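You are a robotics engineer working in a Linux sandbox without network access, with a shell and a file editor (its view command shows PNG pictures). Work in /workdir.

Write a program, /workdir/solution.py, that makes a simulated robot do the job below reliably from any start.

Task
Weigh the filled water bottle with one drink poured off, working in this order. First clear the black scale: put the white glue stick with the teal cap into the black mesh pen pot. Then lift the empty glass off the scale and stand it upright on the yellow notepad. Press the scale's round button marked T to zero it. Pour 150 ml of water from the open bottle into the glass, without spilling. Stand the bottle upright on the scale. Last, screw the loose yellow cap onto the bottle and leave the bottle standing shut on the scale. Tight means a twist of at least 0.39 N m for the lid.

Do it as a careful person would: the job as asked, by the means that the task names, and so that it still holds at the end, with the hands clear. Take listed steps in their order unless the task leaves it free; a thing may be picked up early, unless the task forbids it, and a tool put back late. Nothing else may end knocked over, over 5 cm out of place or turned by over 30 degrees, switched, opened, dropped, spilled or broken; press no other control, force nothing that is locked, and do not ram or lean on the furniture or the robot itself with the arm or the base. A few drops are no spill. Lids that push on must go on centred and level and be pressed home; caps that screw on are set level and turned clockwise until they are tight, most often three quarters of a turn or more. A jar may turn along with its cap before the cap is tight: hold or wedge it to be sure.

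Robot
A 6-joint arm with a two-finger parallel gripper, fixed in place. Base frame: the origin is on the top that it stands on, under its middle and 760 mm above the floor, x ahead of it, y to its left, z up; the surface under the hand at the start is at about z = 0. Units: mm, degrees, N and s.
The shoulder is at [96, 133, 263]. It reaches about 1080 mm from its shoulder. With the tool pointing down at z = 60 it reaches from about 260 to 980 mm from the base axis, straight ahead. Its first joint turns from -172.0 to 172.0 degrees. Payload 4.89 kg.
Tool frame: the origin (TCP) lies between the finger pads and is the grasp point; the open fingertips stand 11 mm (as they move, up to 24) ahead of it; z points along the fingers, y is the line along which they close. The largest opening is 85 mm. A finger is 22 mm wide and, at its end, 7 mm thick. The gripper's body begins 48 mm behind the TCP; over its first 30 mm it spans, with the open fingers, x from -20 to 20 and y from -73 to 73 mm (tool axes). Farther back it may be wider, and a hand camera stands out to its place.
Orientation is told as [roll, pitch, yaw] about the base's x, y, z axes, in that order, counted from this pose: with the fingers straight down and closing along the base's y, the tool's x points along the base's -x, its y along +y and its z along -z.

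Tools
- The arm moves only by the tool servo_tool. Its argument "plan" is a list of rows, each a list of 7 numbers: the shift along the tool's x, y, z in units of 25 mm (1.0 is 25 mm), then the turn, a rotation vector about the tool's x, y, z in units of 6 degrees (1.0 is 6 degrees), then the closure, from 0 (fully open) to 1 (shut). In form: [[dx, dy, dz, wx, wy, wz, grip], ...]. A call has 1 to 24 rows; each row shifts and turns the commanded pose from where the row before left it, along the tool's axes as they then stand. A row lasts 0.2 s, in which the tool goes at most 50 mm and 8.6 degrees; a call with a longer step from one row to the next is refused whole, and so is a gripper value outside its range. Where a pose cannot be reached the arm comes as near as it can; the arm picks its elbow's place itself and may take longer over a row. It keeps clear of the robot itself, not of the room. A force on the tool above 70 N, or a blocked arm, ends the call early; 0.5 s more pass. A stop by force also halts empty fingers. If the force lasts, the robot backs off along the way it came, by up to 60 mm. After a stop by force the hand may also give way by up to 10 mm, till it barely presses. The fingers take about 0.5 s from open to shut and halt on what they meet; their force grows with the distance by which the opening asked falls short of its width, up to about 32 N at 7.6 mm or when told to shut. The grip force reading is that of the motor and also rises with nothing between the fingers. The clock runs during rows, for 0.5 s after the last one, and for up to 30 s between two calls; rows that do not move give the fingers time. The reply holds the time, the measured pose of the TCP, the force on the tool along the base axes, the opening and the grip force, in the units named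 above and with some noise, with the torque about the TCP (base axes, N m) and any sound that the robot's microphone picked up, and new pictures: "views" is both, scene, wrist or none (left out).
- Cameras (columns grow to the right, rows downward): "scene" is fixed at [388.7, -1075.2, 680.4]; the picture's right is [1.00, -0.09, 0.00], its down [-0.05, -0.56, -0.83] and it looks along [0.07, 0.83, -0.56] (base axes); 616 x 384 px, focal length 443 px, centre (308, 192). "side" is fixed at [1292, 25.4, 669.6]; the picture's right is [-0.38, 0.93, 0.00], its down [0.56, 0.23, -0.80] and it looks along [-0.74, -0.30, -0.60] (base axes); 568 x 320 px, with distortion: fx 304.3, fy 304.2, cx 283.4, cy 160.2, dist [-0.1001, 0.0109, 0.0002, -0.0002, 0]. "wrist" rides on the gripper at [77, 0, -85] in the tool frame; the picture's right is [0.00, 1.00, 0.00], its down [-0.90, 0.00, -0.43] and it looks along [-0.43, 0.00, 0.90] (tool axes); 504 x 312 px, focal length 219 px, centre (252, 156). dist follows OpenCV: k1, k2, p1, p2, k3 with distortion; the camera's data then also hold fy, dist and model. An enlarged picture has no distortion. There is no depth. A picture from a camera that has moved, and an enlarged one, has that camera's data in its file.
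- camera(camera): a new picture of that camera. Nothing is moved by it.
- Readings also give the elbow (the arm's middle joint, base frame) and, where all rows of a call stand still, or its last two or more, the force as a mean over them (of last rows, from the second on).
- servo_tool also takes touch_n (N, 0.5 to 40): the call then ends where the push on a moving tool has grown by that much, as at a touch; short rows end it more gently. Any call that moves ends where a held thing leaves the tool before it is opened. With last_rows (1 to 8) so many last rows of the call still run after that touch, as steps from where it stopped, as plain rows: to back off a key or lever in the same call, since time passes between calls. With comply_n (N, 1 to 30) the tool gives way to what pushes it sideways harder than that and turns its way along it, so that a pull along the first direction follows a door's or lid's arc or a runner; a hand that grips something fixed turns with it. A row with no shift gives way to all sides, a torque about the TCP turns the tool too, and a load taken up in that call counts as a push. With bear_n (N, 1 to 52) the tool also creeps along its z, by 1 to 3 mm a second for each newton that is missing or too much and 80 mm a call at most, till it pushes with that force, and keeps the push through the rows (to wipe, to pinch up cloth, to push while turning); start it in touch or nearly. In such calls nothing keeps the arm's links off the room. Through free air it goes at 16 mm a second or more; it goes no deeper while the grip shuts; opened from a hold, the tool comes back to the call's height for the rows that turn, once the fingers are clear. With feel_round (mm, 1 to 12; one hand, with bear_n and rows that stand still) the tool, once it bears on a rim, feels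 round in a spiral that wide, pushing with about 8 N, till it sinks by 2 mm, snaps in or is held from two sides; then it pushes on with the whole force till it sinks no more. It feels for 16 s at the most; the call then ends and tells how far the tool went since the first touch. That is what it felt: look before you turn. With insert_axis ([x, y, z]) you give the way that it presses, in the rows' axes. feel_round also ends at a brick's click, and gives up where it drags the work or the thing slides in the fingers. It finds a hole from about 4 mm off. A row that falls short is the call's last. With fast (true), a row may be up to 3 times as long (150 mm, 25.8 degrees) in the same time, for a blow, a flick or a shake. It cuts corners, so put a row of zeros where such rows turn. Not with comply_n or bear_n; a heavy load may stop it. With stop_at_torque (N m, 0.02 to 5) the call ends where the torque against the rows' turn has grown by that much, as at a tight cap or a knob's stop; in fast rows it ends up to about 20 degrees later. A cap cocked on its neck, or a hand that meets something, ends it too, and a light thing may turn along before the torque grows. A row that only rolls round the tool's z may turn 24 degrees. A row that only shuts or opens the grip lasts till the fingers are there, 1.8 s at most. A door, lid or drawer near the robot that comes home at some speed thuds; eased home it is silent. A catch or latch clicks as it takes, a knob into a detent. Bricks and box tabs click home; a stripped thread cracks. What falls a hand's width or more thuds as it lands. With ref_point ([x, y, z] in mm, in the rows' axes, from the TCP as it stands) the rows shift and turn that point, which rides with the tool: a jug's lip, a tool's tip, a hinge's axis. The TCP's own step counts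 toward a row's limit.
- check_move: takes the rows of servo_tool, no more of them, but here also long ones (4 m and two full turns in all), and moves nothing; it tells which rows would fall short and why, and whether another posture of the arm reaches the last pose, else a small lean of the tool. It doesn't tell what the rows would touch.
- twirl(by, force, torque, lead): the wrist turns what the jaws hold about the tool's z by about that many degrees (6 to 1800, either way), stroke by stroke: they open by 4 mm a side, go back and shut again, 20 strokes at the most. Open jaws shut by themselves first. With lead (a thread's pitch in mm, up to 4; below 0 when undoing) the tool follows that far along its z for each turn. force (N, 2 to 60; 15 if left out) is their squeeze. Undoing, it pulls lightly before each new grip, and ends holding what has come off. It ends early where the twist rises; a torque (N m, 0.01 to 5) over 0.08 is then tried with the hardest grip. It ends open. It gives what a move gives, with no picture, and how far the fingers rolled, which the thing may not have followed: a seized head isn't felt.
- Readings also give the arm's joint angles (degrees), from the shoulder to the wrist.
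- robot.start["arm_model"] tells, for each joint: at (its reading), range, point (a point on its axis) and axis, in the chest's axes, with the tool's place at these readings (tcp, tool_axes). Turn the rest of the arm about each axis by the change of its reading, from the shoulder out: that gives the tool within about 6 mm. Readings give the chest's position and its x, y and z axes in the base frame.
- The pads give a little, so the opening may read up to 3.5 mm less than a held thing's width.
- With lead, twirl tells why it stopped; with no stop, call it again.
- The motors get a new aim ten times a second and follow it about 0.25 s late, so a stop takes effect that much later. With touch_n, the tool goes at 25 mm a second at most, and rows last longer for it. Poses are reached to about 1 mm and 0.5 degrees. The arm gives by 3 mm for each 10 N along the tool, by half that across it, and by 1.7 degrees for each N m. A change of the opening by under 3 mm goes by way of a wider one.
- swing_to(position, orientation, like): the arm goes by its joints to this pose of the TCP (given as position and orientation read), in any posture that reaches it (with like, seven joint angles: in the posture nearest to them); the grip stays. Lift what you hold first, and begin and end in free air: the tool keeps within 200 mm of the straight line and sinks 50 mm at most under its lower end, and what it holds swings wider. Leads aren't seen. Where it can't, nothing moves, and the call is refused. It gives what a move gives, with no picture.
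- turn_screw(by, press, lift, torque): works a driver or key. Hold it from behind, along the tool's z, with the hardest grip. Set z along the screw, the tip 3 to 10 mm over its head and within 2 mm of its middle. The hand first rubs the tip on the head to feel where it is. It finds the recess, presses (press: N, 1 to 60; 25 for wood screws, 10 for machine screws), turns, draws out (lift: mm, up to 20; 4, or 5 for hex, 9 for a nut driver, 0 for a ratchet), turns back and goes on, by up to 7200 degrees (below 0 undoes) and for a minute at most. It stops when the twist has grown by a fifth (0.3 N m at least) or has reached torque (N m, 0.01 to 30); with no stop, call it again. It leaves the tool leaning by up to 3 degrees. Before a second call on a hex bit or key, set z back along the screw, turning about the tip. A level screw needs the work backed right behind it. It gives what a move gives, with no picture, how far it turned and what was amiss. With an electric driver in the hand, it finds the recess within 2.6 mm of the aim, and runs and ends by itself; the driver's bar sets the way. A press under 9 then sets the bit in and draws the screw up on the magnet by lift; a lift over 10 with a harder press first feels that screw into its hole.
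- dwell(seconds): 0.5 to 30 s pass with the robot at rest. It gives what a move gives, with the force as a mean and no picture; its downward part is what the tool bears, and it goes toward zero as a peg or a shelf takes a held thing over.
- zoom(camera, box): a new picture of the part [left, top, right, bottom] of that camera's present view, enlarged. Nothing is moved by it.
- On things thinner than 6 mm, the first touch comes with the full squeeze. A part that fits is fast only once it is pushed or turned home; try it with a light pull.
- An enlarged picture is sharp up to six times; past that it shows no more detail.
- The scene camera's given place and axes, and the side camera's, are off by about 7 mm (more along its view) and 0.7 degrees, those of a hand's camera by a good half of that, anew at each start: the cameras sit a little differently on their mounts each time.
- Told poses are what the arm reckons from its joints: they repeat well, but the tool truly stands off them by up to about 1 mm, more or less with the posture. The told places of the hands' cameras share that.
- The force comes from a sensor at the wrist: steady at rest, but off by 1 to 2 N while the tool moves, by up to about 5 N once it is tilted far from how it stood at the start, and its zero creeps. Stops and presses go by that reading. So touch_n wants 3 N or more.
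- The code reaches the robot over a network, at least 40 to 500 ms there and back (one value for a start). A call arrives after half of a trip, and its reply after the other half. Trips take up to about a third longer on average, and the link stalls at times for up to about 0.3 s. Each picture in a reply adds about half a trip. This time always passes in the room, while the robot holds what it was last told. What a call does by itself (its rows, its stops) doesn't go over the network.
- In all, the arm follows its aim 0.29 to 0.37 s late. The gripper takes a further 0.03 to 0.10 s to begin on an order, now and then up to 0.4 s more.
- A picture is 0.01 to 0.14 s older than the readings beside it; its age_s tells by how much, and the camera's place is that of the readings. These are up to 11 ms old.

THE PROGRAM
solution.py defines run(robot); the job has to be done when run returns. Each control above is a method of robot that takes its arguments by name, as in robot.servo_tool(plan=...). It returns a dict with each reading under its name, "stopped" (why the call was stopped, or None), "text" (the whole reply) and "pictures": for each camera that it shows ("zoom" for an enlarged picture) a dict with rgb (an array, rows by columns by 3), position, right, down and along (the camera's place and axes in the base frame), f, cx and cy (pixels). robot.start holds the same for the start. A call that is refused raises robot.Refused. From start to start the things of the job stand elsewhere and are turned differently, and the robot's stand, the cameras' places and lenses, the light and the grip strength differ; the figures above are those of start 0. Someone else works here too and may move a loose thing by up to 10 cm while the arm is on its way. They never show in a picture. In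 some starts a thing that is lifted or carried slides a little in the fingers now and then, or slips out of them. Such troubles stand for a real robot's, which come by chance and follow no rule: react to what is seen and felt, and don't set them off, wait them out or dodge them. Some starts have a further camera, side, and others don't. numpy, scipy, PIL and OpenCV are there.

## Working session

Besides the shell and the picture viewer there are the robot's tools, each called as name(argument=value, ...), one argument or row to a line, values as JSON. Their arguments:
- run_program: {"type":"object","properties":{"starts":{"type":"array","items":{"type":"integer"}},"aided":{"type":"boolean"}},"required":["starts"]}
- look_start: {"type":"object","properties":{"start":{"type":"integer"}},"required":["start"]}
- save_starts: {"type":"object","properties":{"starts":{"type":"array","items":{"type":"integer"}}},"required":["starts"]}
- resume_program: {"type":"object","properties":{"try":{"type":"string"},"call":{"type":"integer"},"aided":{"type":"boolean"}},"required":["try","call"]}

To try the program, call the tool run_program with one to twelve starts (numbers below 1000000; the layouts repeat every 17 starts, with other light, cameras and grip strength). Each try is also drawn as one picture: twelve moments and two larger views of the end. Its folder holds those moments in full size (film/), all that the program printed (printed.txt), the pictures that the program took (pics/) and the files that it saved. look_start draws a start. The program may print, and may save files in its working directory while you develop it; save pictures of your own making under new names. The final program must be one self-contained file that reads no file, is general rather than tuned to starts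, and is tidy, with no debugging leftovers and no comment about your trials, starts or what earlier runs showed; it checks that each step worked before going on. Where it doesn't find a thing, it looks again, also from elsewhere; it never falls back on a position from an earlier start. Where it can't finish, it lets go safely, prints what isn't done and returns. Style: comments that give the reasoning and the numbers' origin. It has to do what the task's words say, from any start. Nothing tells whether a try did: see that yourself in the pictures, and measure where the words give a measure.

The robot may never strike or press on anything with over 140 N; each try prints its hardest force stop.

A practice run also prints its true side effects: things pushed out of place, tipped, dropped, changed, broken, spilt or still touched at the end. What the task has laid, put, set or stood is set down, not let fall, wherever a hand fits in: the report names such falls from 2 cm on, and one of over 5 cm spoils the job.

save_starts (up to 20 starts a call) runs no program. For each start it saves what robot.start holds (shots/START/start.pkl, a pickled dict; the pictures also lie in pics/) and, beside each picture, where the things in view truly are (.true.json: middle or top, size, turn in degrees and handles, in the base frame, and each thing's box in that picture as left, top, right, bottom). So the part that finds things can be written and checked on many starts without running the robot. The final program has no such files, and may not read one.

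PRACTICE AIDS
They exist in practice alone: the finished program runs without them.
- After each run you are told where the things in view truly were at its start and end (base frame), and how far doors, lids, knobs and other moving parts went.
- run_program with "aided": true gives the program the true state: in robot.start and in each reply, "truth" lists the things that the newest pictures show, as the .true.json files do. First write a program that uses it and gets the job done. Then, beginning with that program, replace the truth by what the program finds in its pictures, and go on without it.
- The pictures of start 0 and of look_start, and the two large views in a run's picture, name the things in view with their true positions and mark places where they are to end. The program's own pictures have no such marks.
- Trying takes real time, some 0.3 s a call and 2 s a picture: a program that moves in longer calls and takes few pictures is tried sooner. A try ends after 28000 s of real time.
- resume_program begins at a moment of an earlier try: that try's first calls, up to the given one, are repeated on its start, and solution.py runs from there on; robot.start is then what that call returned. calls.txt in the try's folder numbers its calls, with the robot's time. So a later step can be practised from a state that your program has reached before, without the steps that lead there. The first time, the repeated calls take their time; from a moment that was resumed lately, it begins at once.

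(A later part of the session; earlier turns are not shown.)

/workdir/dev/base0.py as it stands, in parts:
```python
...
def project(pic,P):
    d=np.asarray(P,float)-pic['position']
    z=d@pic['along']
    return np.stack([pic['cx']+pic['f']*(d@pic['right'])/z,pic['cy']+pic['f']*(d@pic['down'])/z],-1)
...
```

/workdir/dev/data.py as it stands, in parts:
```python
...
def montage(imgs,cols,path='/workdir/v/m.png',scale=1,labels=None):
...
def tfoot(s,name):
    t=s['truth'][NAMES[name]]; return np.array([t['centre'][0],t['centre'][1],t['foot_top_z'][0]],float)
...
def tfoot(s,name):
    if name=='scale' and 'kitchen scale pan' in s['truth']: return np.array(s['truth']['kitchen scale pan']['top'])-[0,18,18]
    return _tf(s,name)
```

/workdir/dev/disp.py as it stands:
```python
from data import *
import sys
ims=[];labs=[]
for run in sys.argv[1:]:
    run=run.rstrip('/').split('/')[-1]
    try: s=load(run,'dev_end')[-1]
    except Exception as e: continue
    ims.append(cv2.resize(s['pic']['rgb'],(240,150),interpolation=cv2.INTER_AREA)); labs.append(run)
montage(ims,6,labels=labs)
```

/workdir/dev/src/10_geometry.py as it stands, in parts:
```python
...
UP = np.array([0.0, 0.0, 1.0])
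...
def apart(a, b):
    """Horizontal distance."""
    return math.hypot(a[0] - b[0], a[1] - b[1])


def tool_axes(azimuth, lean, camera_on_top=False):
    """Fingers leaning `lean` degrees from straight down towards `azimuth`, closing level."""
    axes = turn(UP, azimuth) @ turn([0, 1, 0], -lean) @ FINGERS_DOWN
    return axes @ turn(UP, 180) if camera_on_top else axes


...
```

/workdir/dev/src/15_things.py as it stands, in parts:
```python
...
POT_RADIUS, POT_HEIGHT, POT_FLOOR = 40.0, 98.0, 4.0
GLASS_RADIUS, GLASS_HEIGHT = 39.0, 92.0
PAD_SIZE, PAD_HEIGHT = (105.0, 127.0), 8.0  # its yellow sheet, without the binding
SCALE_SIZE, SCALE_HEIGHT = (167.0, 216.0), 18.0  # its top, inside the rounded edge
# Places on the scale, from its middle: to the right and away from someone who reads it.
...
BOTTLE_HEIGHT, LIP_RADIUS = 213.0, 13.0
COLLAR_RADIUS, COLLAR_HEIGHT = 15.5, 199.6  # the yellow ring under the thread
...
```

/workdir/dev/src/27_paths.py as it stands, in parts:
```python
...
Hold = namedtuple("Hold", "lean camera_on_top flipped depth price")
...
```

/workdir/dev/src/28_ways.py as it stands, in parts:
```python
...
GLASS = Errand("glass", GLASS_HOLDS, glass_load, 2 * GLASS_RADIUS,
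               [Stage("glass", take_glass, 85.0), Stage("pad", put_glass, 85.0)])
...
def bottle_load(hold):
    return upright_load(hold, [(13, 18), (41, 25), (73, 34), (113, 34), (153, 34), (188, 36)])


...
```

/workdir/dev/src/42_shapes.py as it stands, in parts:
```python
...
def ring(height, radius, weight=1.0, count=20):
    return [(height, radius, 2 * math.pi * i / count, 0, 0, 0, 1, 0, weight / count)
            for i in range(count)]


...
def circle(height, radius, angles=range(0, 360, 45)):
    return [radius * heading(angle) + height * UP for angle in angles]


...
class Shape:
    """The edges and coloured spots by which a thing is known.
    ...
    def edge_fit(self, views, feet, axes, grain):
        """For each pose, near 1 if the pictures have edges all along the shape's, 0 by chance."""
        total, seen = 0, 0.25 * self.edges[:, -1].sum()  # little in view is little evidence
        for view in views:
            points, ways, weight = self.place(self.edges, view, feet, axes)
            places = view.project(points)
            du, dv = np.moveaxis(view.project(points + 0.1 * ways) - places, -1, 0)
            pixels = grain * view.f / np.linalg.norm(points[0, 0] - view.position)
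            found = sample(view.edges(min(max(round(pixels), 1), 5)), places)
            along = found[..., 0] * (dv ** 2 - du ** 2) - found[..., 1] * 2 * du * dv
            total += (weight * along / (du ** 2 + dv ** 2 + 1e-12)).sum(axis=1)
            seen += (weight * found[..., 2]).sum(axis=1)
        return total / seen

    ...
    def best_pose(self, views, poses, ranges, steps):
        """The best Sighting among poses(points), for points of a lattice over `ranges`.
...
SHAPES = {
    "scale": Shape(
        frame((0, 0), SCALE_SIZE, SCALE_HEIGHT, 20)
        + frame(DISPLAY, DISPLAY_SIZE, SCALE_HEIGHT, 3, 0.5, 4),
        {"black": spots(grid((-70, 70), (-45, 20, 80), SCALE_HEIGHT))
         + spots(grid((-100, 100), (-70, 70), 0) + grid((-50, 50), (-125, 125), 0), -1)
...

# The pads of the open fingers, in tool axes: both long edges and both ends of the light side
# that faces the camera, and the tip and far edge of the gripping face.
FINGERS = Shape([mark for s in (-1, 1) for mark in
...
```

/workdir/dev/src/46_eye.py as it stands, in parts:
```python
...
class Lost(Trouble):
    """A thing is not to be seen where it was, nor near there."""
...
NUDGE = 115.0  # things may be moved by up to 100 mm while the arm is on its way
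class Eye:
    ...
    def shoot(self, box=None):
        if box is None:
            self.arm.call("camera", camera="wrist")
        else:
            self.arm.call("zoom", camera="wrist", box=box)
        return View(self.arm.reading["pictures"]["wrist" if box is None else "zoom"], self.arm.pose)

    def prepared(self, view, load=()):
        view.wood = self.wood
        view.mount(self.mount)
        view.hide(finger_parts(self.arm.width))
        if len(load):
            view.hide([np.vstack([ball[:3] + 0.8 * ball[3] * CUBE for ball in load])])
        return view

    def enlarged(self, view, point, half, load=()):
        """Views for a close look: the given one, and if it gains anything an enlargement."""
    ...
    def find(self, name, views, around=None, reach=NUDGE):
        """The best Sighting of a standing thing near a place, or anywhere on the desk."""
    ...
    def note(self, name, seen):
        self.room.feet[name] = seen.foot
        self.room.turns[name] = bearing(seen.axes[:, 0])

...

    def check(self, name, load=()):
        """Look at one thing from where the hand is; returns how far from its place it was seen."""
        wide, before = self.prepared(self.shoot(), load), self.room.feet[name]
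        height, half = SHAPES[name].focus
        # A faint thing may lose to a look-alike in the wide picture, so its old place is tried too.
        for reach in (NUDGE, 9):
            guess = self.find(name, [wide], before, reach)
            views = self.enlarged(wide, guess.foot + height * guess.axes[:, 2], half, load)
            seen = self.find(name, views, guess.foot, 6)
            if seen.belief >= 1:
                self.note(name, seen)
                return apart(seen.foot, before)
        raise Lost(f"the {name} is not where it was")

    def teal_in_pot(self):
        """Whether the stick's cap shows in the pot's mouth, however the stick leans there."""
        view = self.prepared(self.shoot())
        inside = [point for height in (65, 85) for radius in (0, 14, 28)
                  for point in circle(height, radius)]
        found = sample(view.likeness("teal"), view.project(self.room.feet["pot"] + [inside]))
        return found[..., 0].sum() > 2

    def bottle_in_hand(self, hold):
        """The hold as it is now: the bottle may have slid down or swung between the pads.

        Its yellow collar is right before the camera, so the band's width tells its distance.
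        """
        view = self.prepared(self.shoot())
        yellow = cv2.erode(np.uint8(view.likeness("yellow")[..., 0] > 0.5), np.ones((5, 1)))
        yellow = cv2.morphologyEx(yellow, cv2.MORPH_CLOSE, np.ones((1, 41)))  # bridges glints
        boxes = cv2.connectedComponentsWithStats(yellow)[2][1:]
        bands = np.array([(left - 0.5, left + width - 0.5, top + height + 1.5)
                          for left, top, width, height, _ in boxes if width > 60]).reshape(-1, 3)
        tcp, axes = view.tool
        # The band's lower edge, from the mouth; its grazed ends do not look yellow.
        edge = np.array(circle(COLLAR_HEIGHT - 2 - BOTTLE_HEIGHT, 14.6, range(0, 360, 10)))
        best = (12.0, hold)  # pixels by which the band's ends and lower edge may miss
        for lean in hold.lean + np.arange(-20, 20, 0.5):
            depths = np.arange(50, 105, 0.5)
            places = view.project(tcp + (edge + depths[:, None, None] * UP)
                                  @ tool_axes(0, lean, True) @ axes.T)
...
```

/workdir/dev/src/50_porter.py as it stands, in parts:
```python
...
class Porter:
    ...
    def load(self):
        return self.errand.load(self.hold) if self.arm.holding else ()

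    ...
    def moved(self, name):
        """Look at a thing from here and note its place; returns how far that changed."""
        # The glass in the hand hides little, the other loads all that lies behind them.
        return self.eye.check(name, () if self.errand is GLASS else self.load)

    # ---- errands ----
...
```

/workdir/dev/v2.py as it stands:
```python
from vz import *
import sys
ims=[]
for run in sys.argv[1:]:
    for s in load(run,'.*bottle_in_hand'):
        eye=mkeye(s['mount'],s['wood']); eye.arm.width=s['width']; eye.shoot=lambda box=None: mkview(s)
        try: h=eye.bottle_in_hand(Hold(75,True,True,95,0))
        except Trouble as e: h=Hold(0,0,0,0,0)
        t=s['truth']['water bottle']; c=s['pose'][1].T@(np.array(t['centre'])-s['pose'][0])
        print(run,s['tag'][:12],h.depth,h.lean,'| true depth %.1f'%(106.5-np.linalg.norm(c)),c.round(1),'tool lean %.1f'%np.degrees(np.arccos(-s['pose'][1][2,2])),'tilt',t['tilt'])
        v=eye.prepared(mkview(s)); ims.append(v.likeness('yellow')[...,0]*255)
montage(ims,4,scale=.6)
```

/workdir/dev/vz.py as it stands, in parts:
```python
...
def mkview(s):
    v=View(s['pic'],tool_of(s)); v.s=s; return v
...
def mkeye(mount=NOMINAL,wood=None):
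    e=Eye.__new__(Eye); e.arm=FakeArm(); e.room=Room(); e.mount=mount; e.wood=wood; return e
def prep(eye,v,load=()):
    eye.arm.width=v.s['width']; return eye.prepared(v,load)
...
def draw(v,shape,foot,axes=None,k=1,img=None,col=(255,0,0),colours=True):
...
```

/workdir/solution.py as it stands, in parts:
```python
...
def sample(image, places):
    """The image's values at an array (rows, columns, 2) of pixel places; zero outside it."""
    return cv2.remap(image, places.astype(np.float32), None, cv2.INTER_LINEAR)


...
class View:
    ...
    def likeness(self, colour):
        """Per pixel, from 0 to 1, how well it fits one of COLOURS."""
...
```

run_program(
  starts=[11,12,13,14,15,16],
  aided=true,
)

```text
start 11: the program ran to its end; ended at 412 s after 183 calls; force stops 0; side effects: none; picture: runs/016_start11/film.png
truly, at the start (base frame, mm): glue stick middle [696.0, -330.0, 67.0], turned -82.0 degrees; empty pen pot middle [814.0, -432.0, 49.0], turned 85.0 degrees; tumbler middle [619.0, -396.0, 64.0], turned 103.0 degrees; small notepad middle [886.0, -305.0, 4.0], turned -93.0 degrees; kitchen scale tare button middle [705.0, -451.0, 19.0], slid to -0.0 (shut 0.0, open 2.0); water bottle middle [364.0, -435.0, 107.0], turned 139.0 degrees; kitchen scale pan top [650.0, -347.0, 18.0], turned 0.0 degrees; lid middle [280.0, -340.0, 7.0], turned 0.0 degrees
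truly, at the end (base frame, mm): glue stick middle [813.0, -430.0, 53.0], turned -131.0 degrees; empty pen pot middle [814.0, -432.0, 49.0], turned 85.0 degrees; tumbler middle [875.0, -304.0, 54.0], turned 113.0 degrees; small notepad middle [886.0, -305.0, 4.0], turned -93.0 degrees; kitchen scale tare button middle [705.0, -451.0, 19.0], slid to -0.0 (shut 0.0, open 2.0); water bottle middle [649.0, -348.0, 125.0], turned 112.0 degrees; kitchen scale pan top [650.0, -347.0, 18.0], turned 0.0 degrees; lid middle [649.0, -348.0, 228.0], turned -121.0 degrees; kitchen scale middle [650.0, -365.0, 9.0], turned 0.0 degrees; well done stamp middle [460.0, -190.0, 35.0], turned 14.0 degrees; blank sheet middle [675.0, -85.0, 0.0], its own corners [[570.0, -233.0, 0.0], [780.0, -234.0, 0.0], [780.0, 63.0, 0.0], [570.0, 63.0, 0.0]], 100% lying open; thank you stamp middle [465.0, -120.0, 35.0], turned -27.0 degrees
truly, parts that move: kitchen scale tare button slides from 0 (shut) to 2 (open) mm: -0 at the start, -0 to 1.6 on the way, -0 at the end; spray bottle trigger turns from 0 (shut) to 20 (open) degrees: -0 at the start, -0 to -0 on the way, -0 at the end
All done.

start 12: the program ran to its end; ended at 351 s after 178 calls; force stops 0; side effects: none; picture: runs/016_start12/film.png
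truly, at the start (base frame, mm): glue stick middle [699.0, -387.0, 67.0], turned 37.0 degrees; empty pen pot middle [901.0, -438.0, 49.0], turned 16.0 degrees; tumbler middle [608.0, -382.0, 64.0], turned 152.0 degrees; small notepad middle [875.0, -135.0, 4.0], turned 3.0 degrees; kitchen scale tare button middle [705.0, -451.0, 19.0], slid to -0.0 (shut 0.0, open 2.0); water bottle middle [394.0, -463.0, 107.0], turned 140.0 degrees; kitchen scale pan top [650.0, -347.0, 18.0], turned 0.0 degrees; lid middle [280.0, -340.0, 7.0], turned 0.0 degrees
truly, at the end (base frame, mm): glue stick middle [900.0, -438.0, 53.0], turned 7.0 degrees; empty pen pot middle [901.0, -438.0, 49.0], turned 16.0 degrees; tumbler middle [876.0, -146.0, 54.0], turned -177.0 degrees; small notepad middle [875.0, -135.0, 4.0], turned 3.0 degrees; kitchen scale tare button middle [705.0, -451.0, 19.0], slid to -0.0 (shut 0.0, open 2.0); water bottle middle [652.0, -347.0, 125.0], turned 117.0 degrees; kitchen scale pan top [650.0, -347.0, 18.0], turned 0.0 degrees; lid middle [652.0, -347.0, 228.0], turned -121.0 degrees; kitchen scale middle [650.0, -365.0, 9.0], turned 0.0 degrees; well done stamp middle [460.0, -190.0, 35.0], turned 14.0 degrees; blank sheet middle [675.0, -85.0, 0.0], its own corners [[570.0, -233.0, 0.0], [780.0, -234.0, 0.0], [780.0, 63.0, 0.0], [570.0, 63.0, 0.0]], 100% lying open; thank you stamp middle [465.0, -120.0, 35.0], turned -27.0 degrees
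truly, parts that move: kitchen scale tare button slides from 0 (shut) to 2 (open) mm: -0 at the start, -0 to 1.6 on the way, -0 at the end; desk lamp switch slides from 0 (shut) to 2 (open) mm: -0 at the start, -0 to -0 on the way, -0 at the end; spray bottle trigger turns from 0 (shut) to 20 (open) degrees: -0 at the start, -0 to -0 on the way, -0 at the end
All done.

start 13: the program ran to its end; ended at 670 s after 331 calls; force stops 0; side effects: none; picture: runs/016_start13/film.png
truly, at the start (base frame, mm): glue stick middle [672.0, -389.0, 67.0], turned 6.0 degrees; empty pen pot middle [954.0, -326.0, 49.0], turned 123.0 degrees; tumbler middle [614.0, -304.0, 64.0], turned 18.0 degrees; small notepad middle [875.0, -135.0, 4.0], turned 3.0 degrees; kitchen scale tare button middle [705.0, -451.0, 19.0], slid to -0.0 (shut 0.0, open 2.0); water bottle middle [249.0, -424.0, 107.0], turned 95.0 degrees; kitchen scale pan top [650.0, -347.0, 18.0], turned 0.0 degrees; kitchen scale middle [650.0, -365.0, 9.0], turned 0.0 degrees; well done stamp middle [460.0, -190.0, 35.0], turned 14.0 degrees; thank you stamp middle [465.0, -120.0, 35.0], turned -27.0 degrees; lid of the green ink pad middle [350.0, -165.0, 10.0], turned -3.0 degrees
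truly, at the end (base frame, mm): glue stick middle [954.0, -327.0, 53.0], turned -4.0 degrees; empty pen pot middle [954.0, -326.0, 49.0], turned 123.0 degrees; tumbler middle [875.0, -146.0, 54.0], turned 38.0 degrees; small notepad middle [875.0, -135.0, 4.0], turned 3.0 degrees; kitchen scale tare button middle [705.0, -451.0, 19.0], slid to -0.0 (shut 0.0, open 2.0); water bottle middle [249.0, -422.0, 107.0], turned 96.0 degrees; kitchen scale pan top [650.0, -347.0, 18.0], turned 0.0 degrees; lid middle [280.0, -340.0, 7.0], turned 0.0 degrees; lid of the red ink pad middle [230.0, -160.0, 10.0], turned 4.0 degrees; red ink pad middle [228.0, -160.0, 6.0], turned 4.0 degrees; lid of the green ink pad middle [350.0, -165.0, 10.0], turned -3.0 degrees; green ink pad middle [348.0, -165.0, 6.0], turned -3.0 degrees; well done stamp middle [460.0, -190.0, 35.0], turned 14.0 degrees; thank you stamp middle [465.0, -120.0, 35.0], turned -27.0 degrees; orange sun stamp middle [317.0, -8.0, 26.0], turned 25.0 degrees; yellow star stamp middle [265.0, 8.0, 26.0], turned 0.0 degrees
truly, parts that move: kitchen scale tare button slides from 0 (shut) to 2 (open) mm: -0 at the start, -0 to 1.6 on the way, -0 at the end; spray bottle trigger turns from 0 (shut) to 20 (open) degrees: -0 at the start, -0 to -0 on the way, -0 at the end; desk lamp switch slides from 0 (shut) to 2 (open) mm: -0 at the start, -0 to -0 on the way, -0 at the end
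Trouble: the bottle has not become lighter
Trouble: the bottle has not become lighter
Trouble: the bottle has not become lighter
Trouble: the bottle has not become lighter
Not done: pouring 150 ml; the bottle onto the scale; screwing the cap tight

start 14: the program ran to its end; ended at 378 s after 184 calls; force stops 0; side effects: none; picture: runs/016_start14/film.png
truly, at the start (base frame, mm): glue stick middle [625.0, -219.0, 67.0], turned 16.0 degrees; empty pen pot middle [1025.0, -347.0, 49.0], turned -91.0 degrees; tumbler middle [568.0, -319.0, 64.0], turned -13.0 degrees; small notepad middle [825.0, -85.0, 4.0], turned 3.0 degrees; kitchen scale tare button middle [655.0, -401.0, 19.0], slid to -0.0 (shut 0.0, open 2.0); water bottle middle [406.0, -395.0, 107.0], turned -162.0 degrees; kitchen scale pan top [600.0, -297.0, 18.0], turned 0.0 degrees; lid middle [230.0, -290.0, 7.0], turned 0.0 degrees; well done stamp middle [410.0, -140.0, 35.0], turned 14.0 degrees; kitchen scale middle [600.0, -315.0, 9.0], turned 0.0 degrees; lid of the green ink pad middle [300.0, -115.0, 10.0], turned -3.0 degrees; green ink pad middle [298.0, -115.0, 6.0], turned -3.0 degrees; thank you stamp middle [415.0, -70.0, 35.0], turned -27.0 degrees
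truly, at the end (base frame, mm): glue stick middle [1019.0, -341.0, 53.0], turned 176.0 degrees; empty pen pot middle [1025.0, -346.0, 49.0], turned -91.0 degrees; tumbler middle [828.0, -97.0, 54.0], turned 18.0 degrees; small notepad middle [825.0, -85.0, 4.0], turned 3.0 degrees; kitchen scale tare button middle [655.0, -401.0, 19.0], slid to -0.0 (shut 0.0, open 2.0); water bottle middle [601.0, -300.0, 125.0], turned 169.0 degrees; kitchen scale pan top [600.0, -297.0, 18.0], turned 0.0 degrees; lid middle [601.0, -300.0, 228.0], turned 6.0 degrees; kitchen scale middle [600.0, -315.0, 9.0], turned 0.0 degrees; well done stamp middle [410.0, -140.0, 35.0], turned 14.0 degrees; thank you stamp middle [415.0, -70.0, 35.0], turned -27.0 degrees; blank sheet middle [625.0, -35.0, 0.0], its own corners [[520.0, -183.0, 0.0], [730.0, -184.0, 0.0], [730.0, 113.0, 0.0], [520.0, 113.0, 0.0]], 100% lying open
truly, parts that move: kitchen scale tare button slides from 0 (shut) to 2 (open) mm: -0 at the start, -0 to 1.5 on the way, -0 at the end; spray bottle trigger turns from 0 (shut) to 20 (open) degrees: -0 at the start, -0 to -0 on the way, -0 at the end; desk lamp switch slides from 0 (shut) to 2 (open) mm: -0 at the start, -0 to -0 on the way, -0 at the end
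All done.

start 15: the program crashed; ended at 111 s after 59 calls; force stops 0; side effects: none; picture: runs/016_start15/film.png
truly, at the start (base frame, mm): glue stick middle [601.0, -416.0, 67.0], turned 78.0 degrees; empty pen pot middle [810.0, -369.0, 49.0], turned -113.0 degrees; tumbler middle [681.0, -388.0, 64.0], turned 109.0 degrees; small notepad middle [875.0, -135.0, 4.0], turned 3.0 degrees; kitchen scale tare button middle [705.0, -451.0, 19.0], slid to -0.0 (shut 0.0, open 2.0); water bottle middle [357.0, -271.0, 107.0], turned -66.0 degrees; kitchen scale pan top [650.0, -347.0, 18.0], turned 0.0 degrees; lid middle [280.0, -340.0, 7.0], turned 0.0 degrees; well done stamp middle [460.0, -190.0, 35.0], turned 14.0 degrees; lid of the green ink pad middle [350.0, -165.0, 10.0], turned -3.0 degrees; green ink pad middle [348.0, -165.0, 6.0], turned -3.0 degrees; lid of the red ink pad middle [230.0, -160.0, 10.0], turned 4.0 degrees; red ink pad middle [228.0, -160.0, 6.0], turned 4.0 degrees; thank you stamp middle [465.0, -120.0, 35.0], turned -27.0 degrees
truly, at the end (base frame, mm): glue stick middle [809.0, -368.0, 53.0], turned 18.0 degrees; empty pen pot middle [810.0, -369.0, 49.0], turned -113.0 degrees; tumbler middle [681.0, -388.0, 64.0], turned 109.0 degrees; small notepad middle [875.0, -135.0, 4.0], turned 3.0 degrees; kitchen scale tare button middle [705.0, -451.0, 19.0], slid to -0.0 (shut 0.0, open 2.0); water bottle middle [357.0, -271.0, 107.0], turned -66.0 degrees; kitchen scale pan top [650.0, -347.0, 18.0], turned 0.0 degrees; kitchen scale middle [650.0, -365.0, 9.0], turned 0.0 degrees; well done stamp middle [460.0, -190.0, 35.0], turned 14.0 degrees; blank sheet middle [675.0, -85.0, 0.0], its own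 corners [[570.0, -233.0, 0.0], [780.0, -234.0, 0.0], [780.0, 63.0, 0.0], [570.0, 63.0, 0.0]], 100% lying open; thank you stamp middle [465.0, -120.0, 35.0], turned -27.0 degrees; lid of the green ink pad middle [350.0, -165.0, 10.0], turned -3.0 degrees; green ink pad middle [348.0, -165.0, 6.0], turned -3.0 degrees; lid middle [280.0, -340.0, 7.0], turned 0.0 degrees; sticky notes middle [1000.0, -185.0, 5.0], turned -17.0 degrees
truly, parts that move: kitchen scale tare button slides from 0 (shut) to 2 (open) mm: -0 at the start, -0 to -0 on the way, -0 at the end; spray bottle trigger turns from 0 (shut) to 20 (open) degrees: -0 at the start, -0 to -0 on the way, -0 at the end
last):
  File "<frozen runpy>", line 203, in _run_module_as_main
  File "<frozen runpy>", line 88, in _run_code
  File "solution.py", line 1732, in run
    _run(spy)
    ~~~~^^^^^
  File "solution.py", line 1637, in run
    while steps and job.attempt(steps[0][1]):
                    ~~~~~~~~~~~^^^^^^^^^^^^^
  File "solution.py", line 1714, in _attempt
    NOTE('STEP', step.__name__, 'cpu', _time.process_time()); return inner(self, step)
                                                                     ~~~~~^^^^^^^^^^^^
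  File "solution.py", line 1622, in attempt
    step()
    ~~~~^^
  File "solution.py", line 1467, in move_glass
    self.take(GLASS)
    ~~~~~~~~~^^^^^^^
  File "solution.py", line 1390, in take
    visit = self.begin(errand)
  File "solution.py", line 1386, in begin
    return self.arrive(errand.stages[0])
           ~~~~~~~~~~~^^^^^^^^^^^^^^^^^^
  File "solution.py", line 1379, in arrive
    if not look or self.moved(stage.target) < 12:
                   ~~~~~~~~~~^^^^^^^^^^^^^^
  File "solution.py", line 1359, in moved
    return self.eye.check(name, () if self.errand is GLASS else self.load)
           ~~~~~~~~~~~~~~^^^^^^^^^^^^^^^^^^^^^^^^^^^^^^^^^^^^^^^^^^^^^^^^^
  File "solution.py", line 1215, in check
    guess = self.find(name, [wide], before, reach)
  File "solution.py", line 1700, in w
    out = inner(*a, **k); report(out, *a, **k); return out
  File "solution.py", line 1183, in find
    return shape.best_pose(views, poses, (*ranges, (0, 0)), (3, 3, 0))
           ~~~~~~~~~~~~~~~^^^^^^^^^^^^^^^^^^^^^^^^^^^^^^^^^^^^^^^^^^^^
  File "solution.py", line 925, in best_pose
    fits = in_parts(lambda p: fit(p, steps[0] / 1.5), points)
  File "solution.py", line 916, in in_parts
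    return np.concatenate([function(points[i:i + 4000])
                           ~~~~~~~~^^^^^^^^^^^^^^^^^^^^
  File "solution.py", line 925, in <lambda>
    fits = in_parts(lambda p: fit(p, steps[0] / 1.5), points)
                              ~~~^^^^^^^^^^^^^^^^^^^
  File "solution.py", line 912, in fit
    return np.nan_to_num(self.edge_fit(views, feet, axes, grain)
                         ~~~~~~~~~~~~~^^^^^^^^^^^^^^^^^^^^^^^^^^
  File "solution.py", line 888, in edge_fit
    found = sample(view.edges(min(max(round(pixels), 1), 5)), places)
                                      ~~~~~^^^^^^^^
ValueError: cannot convert float NaN to integer

start 16: the program ran to its end; ended at 359 s after 176 calls; force stops 0; side effects: none; picture: runs/016_start16/film.png
truly, at the start (base frame, mm): glue stick middle [666.0, -319.0, 67.0], turned 97.0 degrees; empty pen pot middle [773.0, -353.0, 49.0], turned 53.0 degrees; tumbler middle [593.0, -412.0, 64.0], turned -73.0 degrees; small notepad middle [825.0, -135.0, 4.0], turned 3.0 degrees; kitchen scale tare button middle [655.0, -451.0, 19.0], slid to -0.0 (shut 0.0, open 2.0); water bottle middle [450.0, -441.0, 107.0], turned -30.0 degrees; kitchen scale pan top [600.0, -347.0, 18.0], turned 0.0 degrees; blank sheet middle [625.0, -85.0, 0.0], its own corners [[520.0, -233.0, 0.0], [730.0, -234.0, 0.0], [730.0, 63.0, 0.0], [520.0, 63.0, 0.0]], 100% lying open; well done stamp middle [410.0, -190.0, 35.0], turned 14.0 degrees; thank you stamp middle [415.0, -120.0, 35.0], turned -27.0 degrees; kitchen scale middle [600.0, -365.0, 9.0], turned 0.0 degrees
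truly, at the end (base frame, mm): glue stick middle [774.0, -353.0, 53.0], turned 76.0 degrees; empty pen pot middle [773.0, -353.0, 49.0], turned 53.0 degrees; tumbler middle [827.0, -146.0, 54.0], turned -32.0 degrees; small notepad middle [825.0, -135.0, 4.0], turned 3.0 degrees; kitchen scale tare button middle [655.0, -451.0, 19.0], slid to -0.0 (shut 0.0, open 2.0); water bottle middle [599.0, -344.0, 125.0], turned -83.0 degrees; kitchen scale pan top [600.0, -347.0, 18.0], turned 0.0 degrees; lid middle [599.0, -344.0, 228.0], turned -122.0 degrees; kitchen scale middle [600.0, -365.0, 9.0], turned 0.0 degrees; well done stamp middle [410.0, -190.0, 35.0], turned 14.0 degrees; blank sheet middle [625.0, -85.0, 0.0], its own corners [[520.0, -233.0, 0.0], [730.0, -234.0, 0.0], [730.0, 63.0, 0.0], [520.0, 63.0, 0.0]], 100% lying open; thank you stamp middle [415.0, -120.0, 35.0], turned -27.0 degrees
truly, parts that move: kitchen scale tare button slides from 0 (shut) to 2 (open) mm: -0 at the start, -0 to 1.4 on the way, -0 at the end; spray bottle trigger turns from 0 (shut) to 20 (open) degrees: -0 at the start, -0 to -0 on the way, -0 at the end; desk lamp switch slides from 0 (shut) to 2 (open) mm: -0 at the start, -0 to -0 on the way, -0 at the end
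All done.
```

```bash
cd /workdir; python3 dev/summ.py runs/016_start* | cut -c1-330; cd dev; python3 disp.py ../runs/016_start*; grep -B3 -A3 "TROUBLE" ../runs/016_start13/log.txt | head -12 | cut -c1-150; grep "dw seconds=[18] " ../runs/016_start13/log.txt | head -8 | cut -c1-150
```

```text
== runs/016_start11
   153 351.2 sv bear_n=10 feel_round=4 5 p 648.6,-347,249.7 o -0.2,0.4,110.3 F -1.29,-0.02,7.99 M 0.05,0.03,-0.04 w 31.3 36.9 | the tool went since the first touch: [-0.3, -0.8, -0.1]
   179 404.8 sv  9 p 644.9,-345.5,259.7 o -0.1,-0.2,-105.9 F -0.7,-0.1,0 M 0,-0.06,0 w 20.7 0.0 | stopped in row 7: the held thing left the tool; the commanded pose is now the measured one
   touch 1.0 0.7 2.4 6.1 -0.02 | hand 94.0/70.5 93.5/69.0 94.0/68.5 94.0/68.5 | belief sca 1.34 pad 1.59 pot 1.53 bot 1.28 gla 1.75 sti 1.67 cap 1.94
   twist 0.25 0.39 0.48 0.5 | dw -4.32 -3.93 -3.44 -3.44 -3.18 -3.12 | 181 411.2 
== runs/016_start12
   174 344.7 sv  9 p 648.9,-342.2,265 o -0.3,0,-105.3 F 0.3,-0.3,0.1 M 0.07,0.04,-0.01 w 20.0 0.1 | stopped in row 8: the held thing left the tool; the commanded pose is now the measured one
   touch -0.31 0.7 1.0 -0.6 -0.32 | hand 95.0/69.5 94.5/70.0 95.0/70.0 94.5/70.0 | belief sca 1.36 pad 1.63 pot 1.63 bot 1.60 gla 1.79 sti 1.79 cap 2.03
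   twist 0.25 0.36 0.51 0.49 | dw -2.93 -2.72 -2.39 -2.07 -1.83 | 176 350.9 
== runs/016_start13
   # TROUBLE Trouble the bottle has not become lighter
   # TROUBLE Trouble the bottle has not become lighter
   # TROUBLE Trouble the bottle has not become lighter
   # TROUBLE Trouble the bottle has not become lighter
   touch 0.19 0.8 1.0 0.6 0.2 0.4 | hand 95.0/69.5 93.5/71.0 95.0/70.0 95.0/69.5 94.0/70.5 90.0/75.0 95.5/70.0 94.5/71.0 91.0/75.0 95.0/70.0 94.5/70.5 90.5/75.0 | belief sca 1.36 pad 1.60 pot 1.73 bot 1.68 gla 1.61 sti 1.77 cap 2.30
   twist | dw -3.7 -3.47 -3.22 -3.46 -4.02 -3.68 -3.15 -3.72 -4.32 -3.51 -3.85 -3 -3.51 -4.13 -3.63 -3.09 -2.68 -3.83 -3.68 -3.27 -3.89 -3.44 | 329 669.4 
== runs/016_start14
   154 319.5 sv bear_n=10 feel_round=4 5 p 600.2,-298.9,249.7 o 0,0.1,109 F -0.89,-0.28,7.6 M 0.16,0,0 w 31.2 33.9 | the tool went since the first touch: [0.2, -0.6, -0.2]
   180 371.8 sv  9 p 594.7,-296.8,263.3 o -0.1,0.1,-105.5 F 0,-0.9,0 M 0.11,-0.02,0.02 w 21.3 0.1 | stopped in row 8: the held thing left the tool; the commanded pose is now the measured one
   touch 0.27 0.1 1.4 6.1 -0.02 | hand 94.0/70.5 95.5/69.0 95.0/70.0 94.0/70.5 | belief sca 1.36 pad 1.67 pot 1.78 bot 1.52 gla 1.78 sti 1.72 cap 2.09
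   twist 0.19 0.38 0.45 0.42 | dw -3.36 -3.32 -3.26 -2.95 -2.39 -2.54 | 182 377.9 
== runs/016_start15
   # CRASH Traceback (most recent call last):
   touch -0.1 | hand | belief sca 1.40 pad 1.81 pot 1.59 bot 1.30 gla 1.65 sti 1.60 cap 1.75
   twist | dw | 58 111.0 s
== runs/016_start16
   145 300.7 sv bear_n=10 feel_round=4 5 p 600.7,-344.6,248.8 o -0.2,0.4,110.7 F -0.1,-0.04,7.85 M -0.12,0.09,-0.02 w 31.2 35.7 | the tool went since the first touch: [0.4, -0.3, 0.0]
   172 352.8 sv  9 p 598,-342.1,264.9 o -0.1,-0.4,-108.2 F -0.1,0.4,0.5 M -0.06,-0.03,0.01 w 20.8 0.0 | stopped in row 8: the held thing left the tool; the commanded pose is now the measured one
   touch 0.1 -0.3 -1.5 4.4 -0.82 | hand 93.0/71.0 93.0/71.0 89.0/75.0 92.0/72.0 | belief sca 1.27 pad 1.56 pot 1.76 bot 1.40 gla 1.61 sti 1.84 cap 1.98
   twist 0.23 0.29 0.48 0.47 | dw -6.52 -5.93 -5.44 -5.41 -5.11 | 174 358.9 
118 222.7 dw seconds=1  p 840.5,-245.1,118.4 o 82.2,20.7,-131.5 F 0.4,4.16,-3.68 M -0.09,-0.2,-0.52 w 58.0 43.5
119 227.6 sv  21 p 844,-236,162.8 o 0.5,70.2,160.2 F 1.4,2.1,-2.5 M -0.14,0.07,-0.33 w 58.0 42.5
120 230.3 sv  10 p 747.2,-238.8,183 o -0.9,70.1,159.4 F 1.3,1.5,-2 M -0.07,0.12,-0.25 w 58.0 42.8
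# TROUBLE Trouble the bottle has not become lighter
121 235.4 sv  22 p 247.5,-424.5,164.3 o 0.6,70.1,80.4 F -0.5,6.7,-2.2 M -0.31,-0.08,0.24 w 58.0 43.3
122 238.7 sv touch_n=3.5 13 p 248.5,-425.9,125.6 o 0.6,70.1,80.5 F -0.5,7,-2.5 M -0.37,-0.05,0.24 w 58.0 44.0
123 241.0 sv touch_n=3.5 14 p 248.5,-425.6,119 o 0.5,70.2,80.4 F -0.4,7.2,-0.1 M -0.41,-0.05,0.22 w 58.0 43.3 | stopped in row 9: the force on the too
--
185 361.6 dw seconds=1  p 840.7,-241.4,120.5 o 84.1,21.1,-126.2 F 1.18,3.15,-3.85 M -0.03,-0.19,-0.46 w 58.0 43.0
186 366.5 sv  21 p 842.6,-235.8,167.9 o 0.1,75.1,159.9 F 1.3,1.1,-2.2 M -0.04,0.09,-0.21 w 58.0 42.9
187 369.2 sv  10 p 746.8,-238.1,188 o -1.2,75.1,159 F 1.8,1.1,-2.6 M -0.06,0.04,-0.25 w 58.0 43.5
# TROUBLE Trouble the bottle has not become lighter
106 190.5 dw seconds=1  p 840.4,-245.7,119 o 82,20.5,-131.4 F 1.34,3.18,-3.7 M 0.09,-0.02,-0.45 w 58.0 44.0
109 200.3 dw seconds=1  p 839.6,-248.8,126.8 o 88.1,5.2,-130.3 F 0.9,4.56,-3.47 M 0.03,-0.08,-0.61 w 58.0 43.6
111 203.6 dw seconds=1  p 839.6,-248.5,127.2 o 88.2,4.9,-129.6 F 0.9,3.49,-3.22 M 0.01,-0.1,-0.48 w 58.0 42.7
113 207.1 dw seconds=1  p 840,-247.2,127.2 o 88.4,4.7,-130.1 F 0.67,4.01,-3.46 M -0.03,-0.15,-0.52 w 58.0 43.3
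115 210.2 dw seconds=1  p 838.5,-249.2,128 o 88.1,4.1,-130.1 F 1.19,3.83,-4.02 M -0.09,-0.21,-0.52 w 58.0 43.2
116 218.8 dw seconds=8  p 838.5,-249.2,128 o 88.1,4.1,-130.1 F 1.3,3.55,-3.57 M -0.07,-0.16,-0.47 w 58.0 43.4
118 222.7 dw seconds=1  p 840.5,-245.1,118.4 o 82.2,20.7,-131.5 F 0.4,4.16,-3.68 M -0.09,-0.2,-0.52 w 58.0 43.5
175 332.8 dw seconds=1  p 840,-241,121.3 o 84.2,21.3,-126.2 F 1.71,2.81,-3.15 M 0.01,-0.08,-0.46 w 58.0 43.3
```

View /workdir/v/m.png

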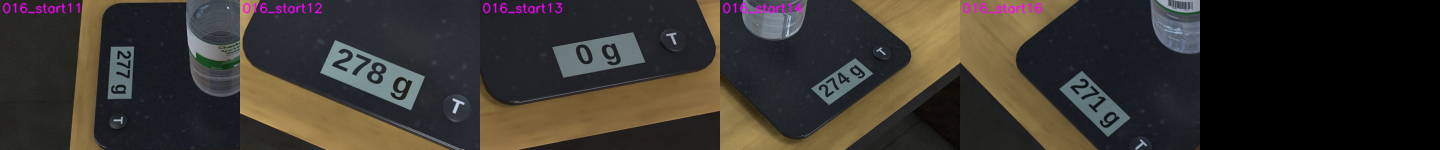

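```bash
cd /workdir/dev; cat > v1.py <<'EOF'
from vz import *
ims=[];labs=[]
for run,idx in (('016_start13',(1,2,5)),('016_start16',(2,))):
    L=load(run,'.*bottle_in_hand')
    for i in idx:
        s=L[i]; eye=mkeye(s['mount'],s['wood']); v=prep(eye,mkview(s))
        im=s['pic']['rgb'].copy(); m=v.likeness('yellow')[...,0]>.5
        im[m&~(cv2.erode(np.uint8(m),np.ones((3,3)))>0)]=(255,0,0); ims.append(im); labs.append(run)
L=load('016_start13','.*check.*')
for s in [s for s in L if s['tag'].startswith('pour.arrive')][:4]: ims.append(s['pic']['rgb']); labs.append(s['tag'])
montage([cv2.resize(i,(504,312)) for i in ims],4,labels=labs,scale=0.8)
EOF
python3 v1.py
```

```text
(no output)
```

View /workdir/v/m.png

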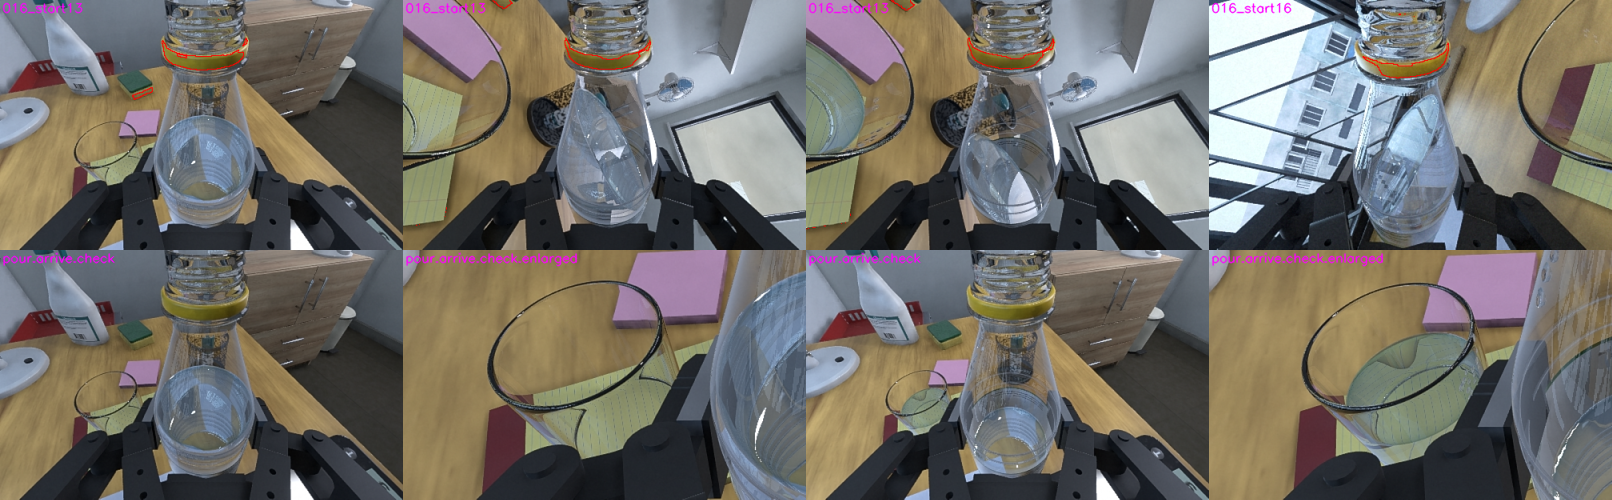

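```bash
cd /workdir/dev; python3 - <<'EOF'
def sub(f, a, b, n=1):
    s=open(f).read(); assert s.count(a)>=1,(f,a); open(f,'w').write(s.replace(a,b,n))
s=open('src/46_eye.py').read()
i=s.index('    def check(')
s=s[:i]+'''    def check(self, name, load=()):
        """Look closely at one thing from where the hand is, and note it; returns the views."""
        wide, before = self.prepared(self.shoot(), load), self.room.feet[name]
        height, half = SHAPES[name].focus
        # A faint thing may lose to a look-alike in the wide picture, so its old place is tried too.
        for reach in (NUDGE, 9):
            guess = self.find(name, [wide], before, reach)
            views = self.enlarged(wide, guess.foot + height * guess.axes[:, 2], half, load)
            seen = self.find(name, views, guess.foot, 6)
            if seen.belief >= 1:
                self.note(name, seen)
                return views
        raise Lost(f"the {name} is not where it was")

    def teal_in_pot(self):
        """Whether the stick's cap shows in the pot's mouth, however the stick leans there."""
        view = self.prepared(self.shoot())
        inside = [point for height in (65, 85) for radius in (0, 14, 28)
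                  for point in circle(height, radius)]
        found = sample(view.likeness("teal"), view.project(self.room.feet["pot"] + [inside]))
        return found[..., 0].sum() > 2

    def water_in_glass(self, load):
        """Millilitres in the glass, from the height of the water's edge; 0 if none shows."""
        views, foot = self.check("glass", load), self.room.feet["glass"]
        seen = WATER.best_pose(
            views, lambda points: (foot + points * UP, np.tile(np.eye(3), (len(points), 1, 1))),
            [(GLASS_FLOOR + 12, GLASS_HEIGHT - 20)], [1.0])
        return (seen.foot[2] - foot[2] - GLASS_FLOOR) * GLASS_BORE if seen.belief >= 1 else 0.0

    def bottle_in_hand(self, hold):
        """The hold as it is now: the bottle may have slid down or swung between the pads.

        Its yellow collar is right before the camera, so the band's width tells its distance.
        Glare may wash out one end, so the wider half counts; the fingers keep it centred.
        """
        view = self.prepared(self.shoot())
        tcp, axes = view.tool
        yellow = cv2.erode(np.uint8(view.likeness("yellow")[..., 0] > 0.5), np.ones((5, 1)))
        yellow = cv2.morphologyEx(yellow, cv2.MORPH_CLOSE, np.ones((1, 41)))  # bridges glints
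        left, top, width, height, _ = cv2.connectedComponentsWithStats(yellow)[2][1:].T
        # The band's lower edge, from the mouth; its grazed ends do not look yellow.
        edge = np.array(circle(COLLAR_HEIGHT - 2 - BOTTLE_HEIGHT, 14.9, range(0, 360, 10)))
        depths = np.arange(50, 105, 0.5)
        best = (6.0, hold)  # pixels by which the band's end and lower edge may miss
        for lean in hold.lean + np.arange(-20, 20, 0.5):
            places = view.project(tcp + (edge + depths[:, None, None] * UP)
                                  @ tool_axes(0, lean, True) @ axes.T)
            (first, _), (last, lowest) = places.min(axis=1).T[..., None], places.max(axis=1).T[..., None]
            beyond = np.maximum(first - left + 0.5, left + width - 0.5 - last)
            misses = np.where(width > 0.6 * (last - first), np.hypot(beyond, top + height + 1.5 - lowest), 99)
            if misses.size and misses.min() < best[0]:
                best = misses.min(), hold._replace(depth=depths[misses.min(axis=1).argmin()], lean=lean)
        return best[1]


'''
open('src/46_eye.py','w').write(s)
sub('src/42_shapes.py','''
# The pads of the open fingers''','''
WATER = Shape(ring(0, 35.3, 1, 32), grain=0.6, enough=0.25)  # its surface in the glass

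# The pads of the open fingers''')
sub('src/15_things.py',"GLASS_RADIUS, GLASS_HEIGHT = 39.0, 92.0\n","GLASS_RADIUS, GLASS_HEIGHT = 39.0, 92.0\nGLASS_FLOOR, GLASS_BORE = 6.0, 3.8  # the second in ml for each mm of water\n")
sub('src/42_shapes.py',"pixels = grain * view.f / np.linalg.norm(points[0, 0] - view.position)","pixels = grain * view.f / np.linalg.norm(np.nan_to_num(points[0, 0]) - view.position)")
sub('src/50_porter.py','''        # The glass in the hand hides little, the other loads all that lies behind them.
        return self.eye.check(name, () if self.errand is GLASS else self.load)
''','''        before = self.room.feet[name]
        # The glass in the hand hides little, the other loads all that lies behind them.
        self.eye.check(name, () if self.errand is GLASS else self.load)
        return apart(before, self.room.feet[name])
''')
EOF
python3 v2.py 014_start9 014_start10 016_start1{1,2,3,4,6} | awk '{printf "%s %s/%s (%s) | ", substr($1,10),$3,$4,$8} END{print ""}'
cat > v4.py <<'EOF'
from vz import *
import sys
ims=[];labs=[]
for run,tag in [a.split(':') for a in sys.argv[1:]]:
    L=load(run,tag)
    for w,z in zip(L[::2],L[1::2]):
        eye=mkeye(w['mount'],w['wood']); eye.room.feet=dict(w['feet']); eye.room.turns=dict(w['turns'])
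        ld=bottle_load(Hold(*w['hold'])); views=[prep(eye,mkview(s),ld) for s in (w,z)]
        seen=eye.find('glass',views,tfoot(w,'glass') if 'tumbler' in w['truth'] else w['feet']['glass'],6); foot=seen.foot
        res=[]
        for r in (34.5,35.3,36):
            W=Shape(ring(0,r,1,32),grain=.6,enough=1)
            hs=np.arange(12,75,.5); f=W.edge_fit(views,foot+hs[:,None]*UP,np.tile(np.eye(3),(len(hs),1,1)),.6)
            k=f.argmax(); res.append('r%.1f h%.1f f%.2f 2nd %.2f'%(r,hs[k],f[k],f[np.abs(hs-hs[k])>5].max()))
        print(run,'%.2f'%seen.belief,*res,sep=' | ')
        ims.append(cv2.resize(draw(views[1],W,foot+hs[k]*UP),(504,312))); labs.append(run)
montage(ims,4,labels=labs,scale=.8)
EOF
python3 v4.py '016_start13:pour.arrive.*' '016_start11:pour.arrive.*' '016_start12:pour.arrive.*' '016_start14:pour.arrive.*' '016_start16:pour.arrive.*'
```

```text
9 97.5/67.5 (94.4) | 9 95.0/69.5 (94.6) | 9 92.5/72.0 (94.1) | 9 93.5/69.5 (93.6) | 10 95.5/79.5 (95.7) | 10 96.0/79.0 (94.7) | 10 96.5/78.5 (95.3) | 10 96.0/79.0 (95.0) | 11 94.0/71.0 (93.4) | 11 93.0/69.5 (92.0) | 11 93.5/69.0 (92.5) | 11 93.5/69.0 (92.3) | 12 95.0/70.0 (94.1) | 12 95.5/69.5 (94.4) | 12 95/75 (92.5) | 12 95.5/69.5 (93.9) | 13 95.5/69.0 (93.8) | 13 96.0/68.5 (94.3) | 13 97.0/68.0 (95.1) | 13 94.5/70.0 (94.4) | 13 97.0/68.0 (94.7) | 13 97.0/68.0 (94.9) | 13 95.0/70.5 (94.7) | 13 97.5/68.0 (95.0) | 13 97.5/68.0 (95.9) | 13 94.5/70.5 (94.5) | 13 96.5/68.5 (94.7) | 13 96.5/68.5 (94.7) | 14 95.0/69.5 (94.1) | 14 95.0/69.5 (94.2) | 14 95/75 (94.5) | 14 95.5/69.0 (94.1) | 16 93.0/71.5 (94.5) | 16 93.5/70.5 (94.4) | 16 93.5/70.5 (93.3) | 16 92.0/72.0 (93.5) | 
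016_start13 | 1.85 | r34.5 h19.5 f0.18 2nd 0.12 | r35.3 h18.5 f0.18 2nd 0.09 | r36.0 h17.5 f0.18 2nd 0.08
016_start13 | 1.84 | r34.5 h55.0 f0.48 2nd 0.27 | r35.3 h54.0 f0.48 2nd 0.28 | r36.0 h53.5 f0.50 2nd 0.29
016_start13 | 1.81 | r34.5 h57.0 f0.56 2nd 0.22 | r35.3 h56.5 f0.56 2nd 0.24 | r36.0 h55.5 f0.57 2nd 0.25
016_start13 | 1.81 | r34.5 h55.0 f0.39 2nd 0.25 | r35.3 h54.5 f0.41 2nd 0.23 | r36.0 h53.0 f0.41 2nd 0.25
016_start11 | 1.74 | r34.5 h20.5 f0.20 2nd 0.11 | r35.3 h19.5 f0.20 2nd 0.08 | r36.0 h18.5 f0.21 2nd 0.08
016_start12 | 1.87 | r34.5 h72.5 f0.16 2nd 0.09 | r35.3 h72.0 f0.14 2nd 0.11 | r36.0 h69.5 f0.12 2nd 0.12
016_start14 | 1.88 | r34.5 h13.5 f0.16 2nd 0.13 | r35.3 h63.0 f0.17 2nd 0.14 | r36.0 h62.5 f0.17 2nd 0.13
016_start16 | 1.80 | r34.5 h12.0 f0.29 2nd 0.24 | r35.3 h19.5 f0.24 2nd 0.23 | r36.0 h18.5 f0.23 2nd 0.17
```

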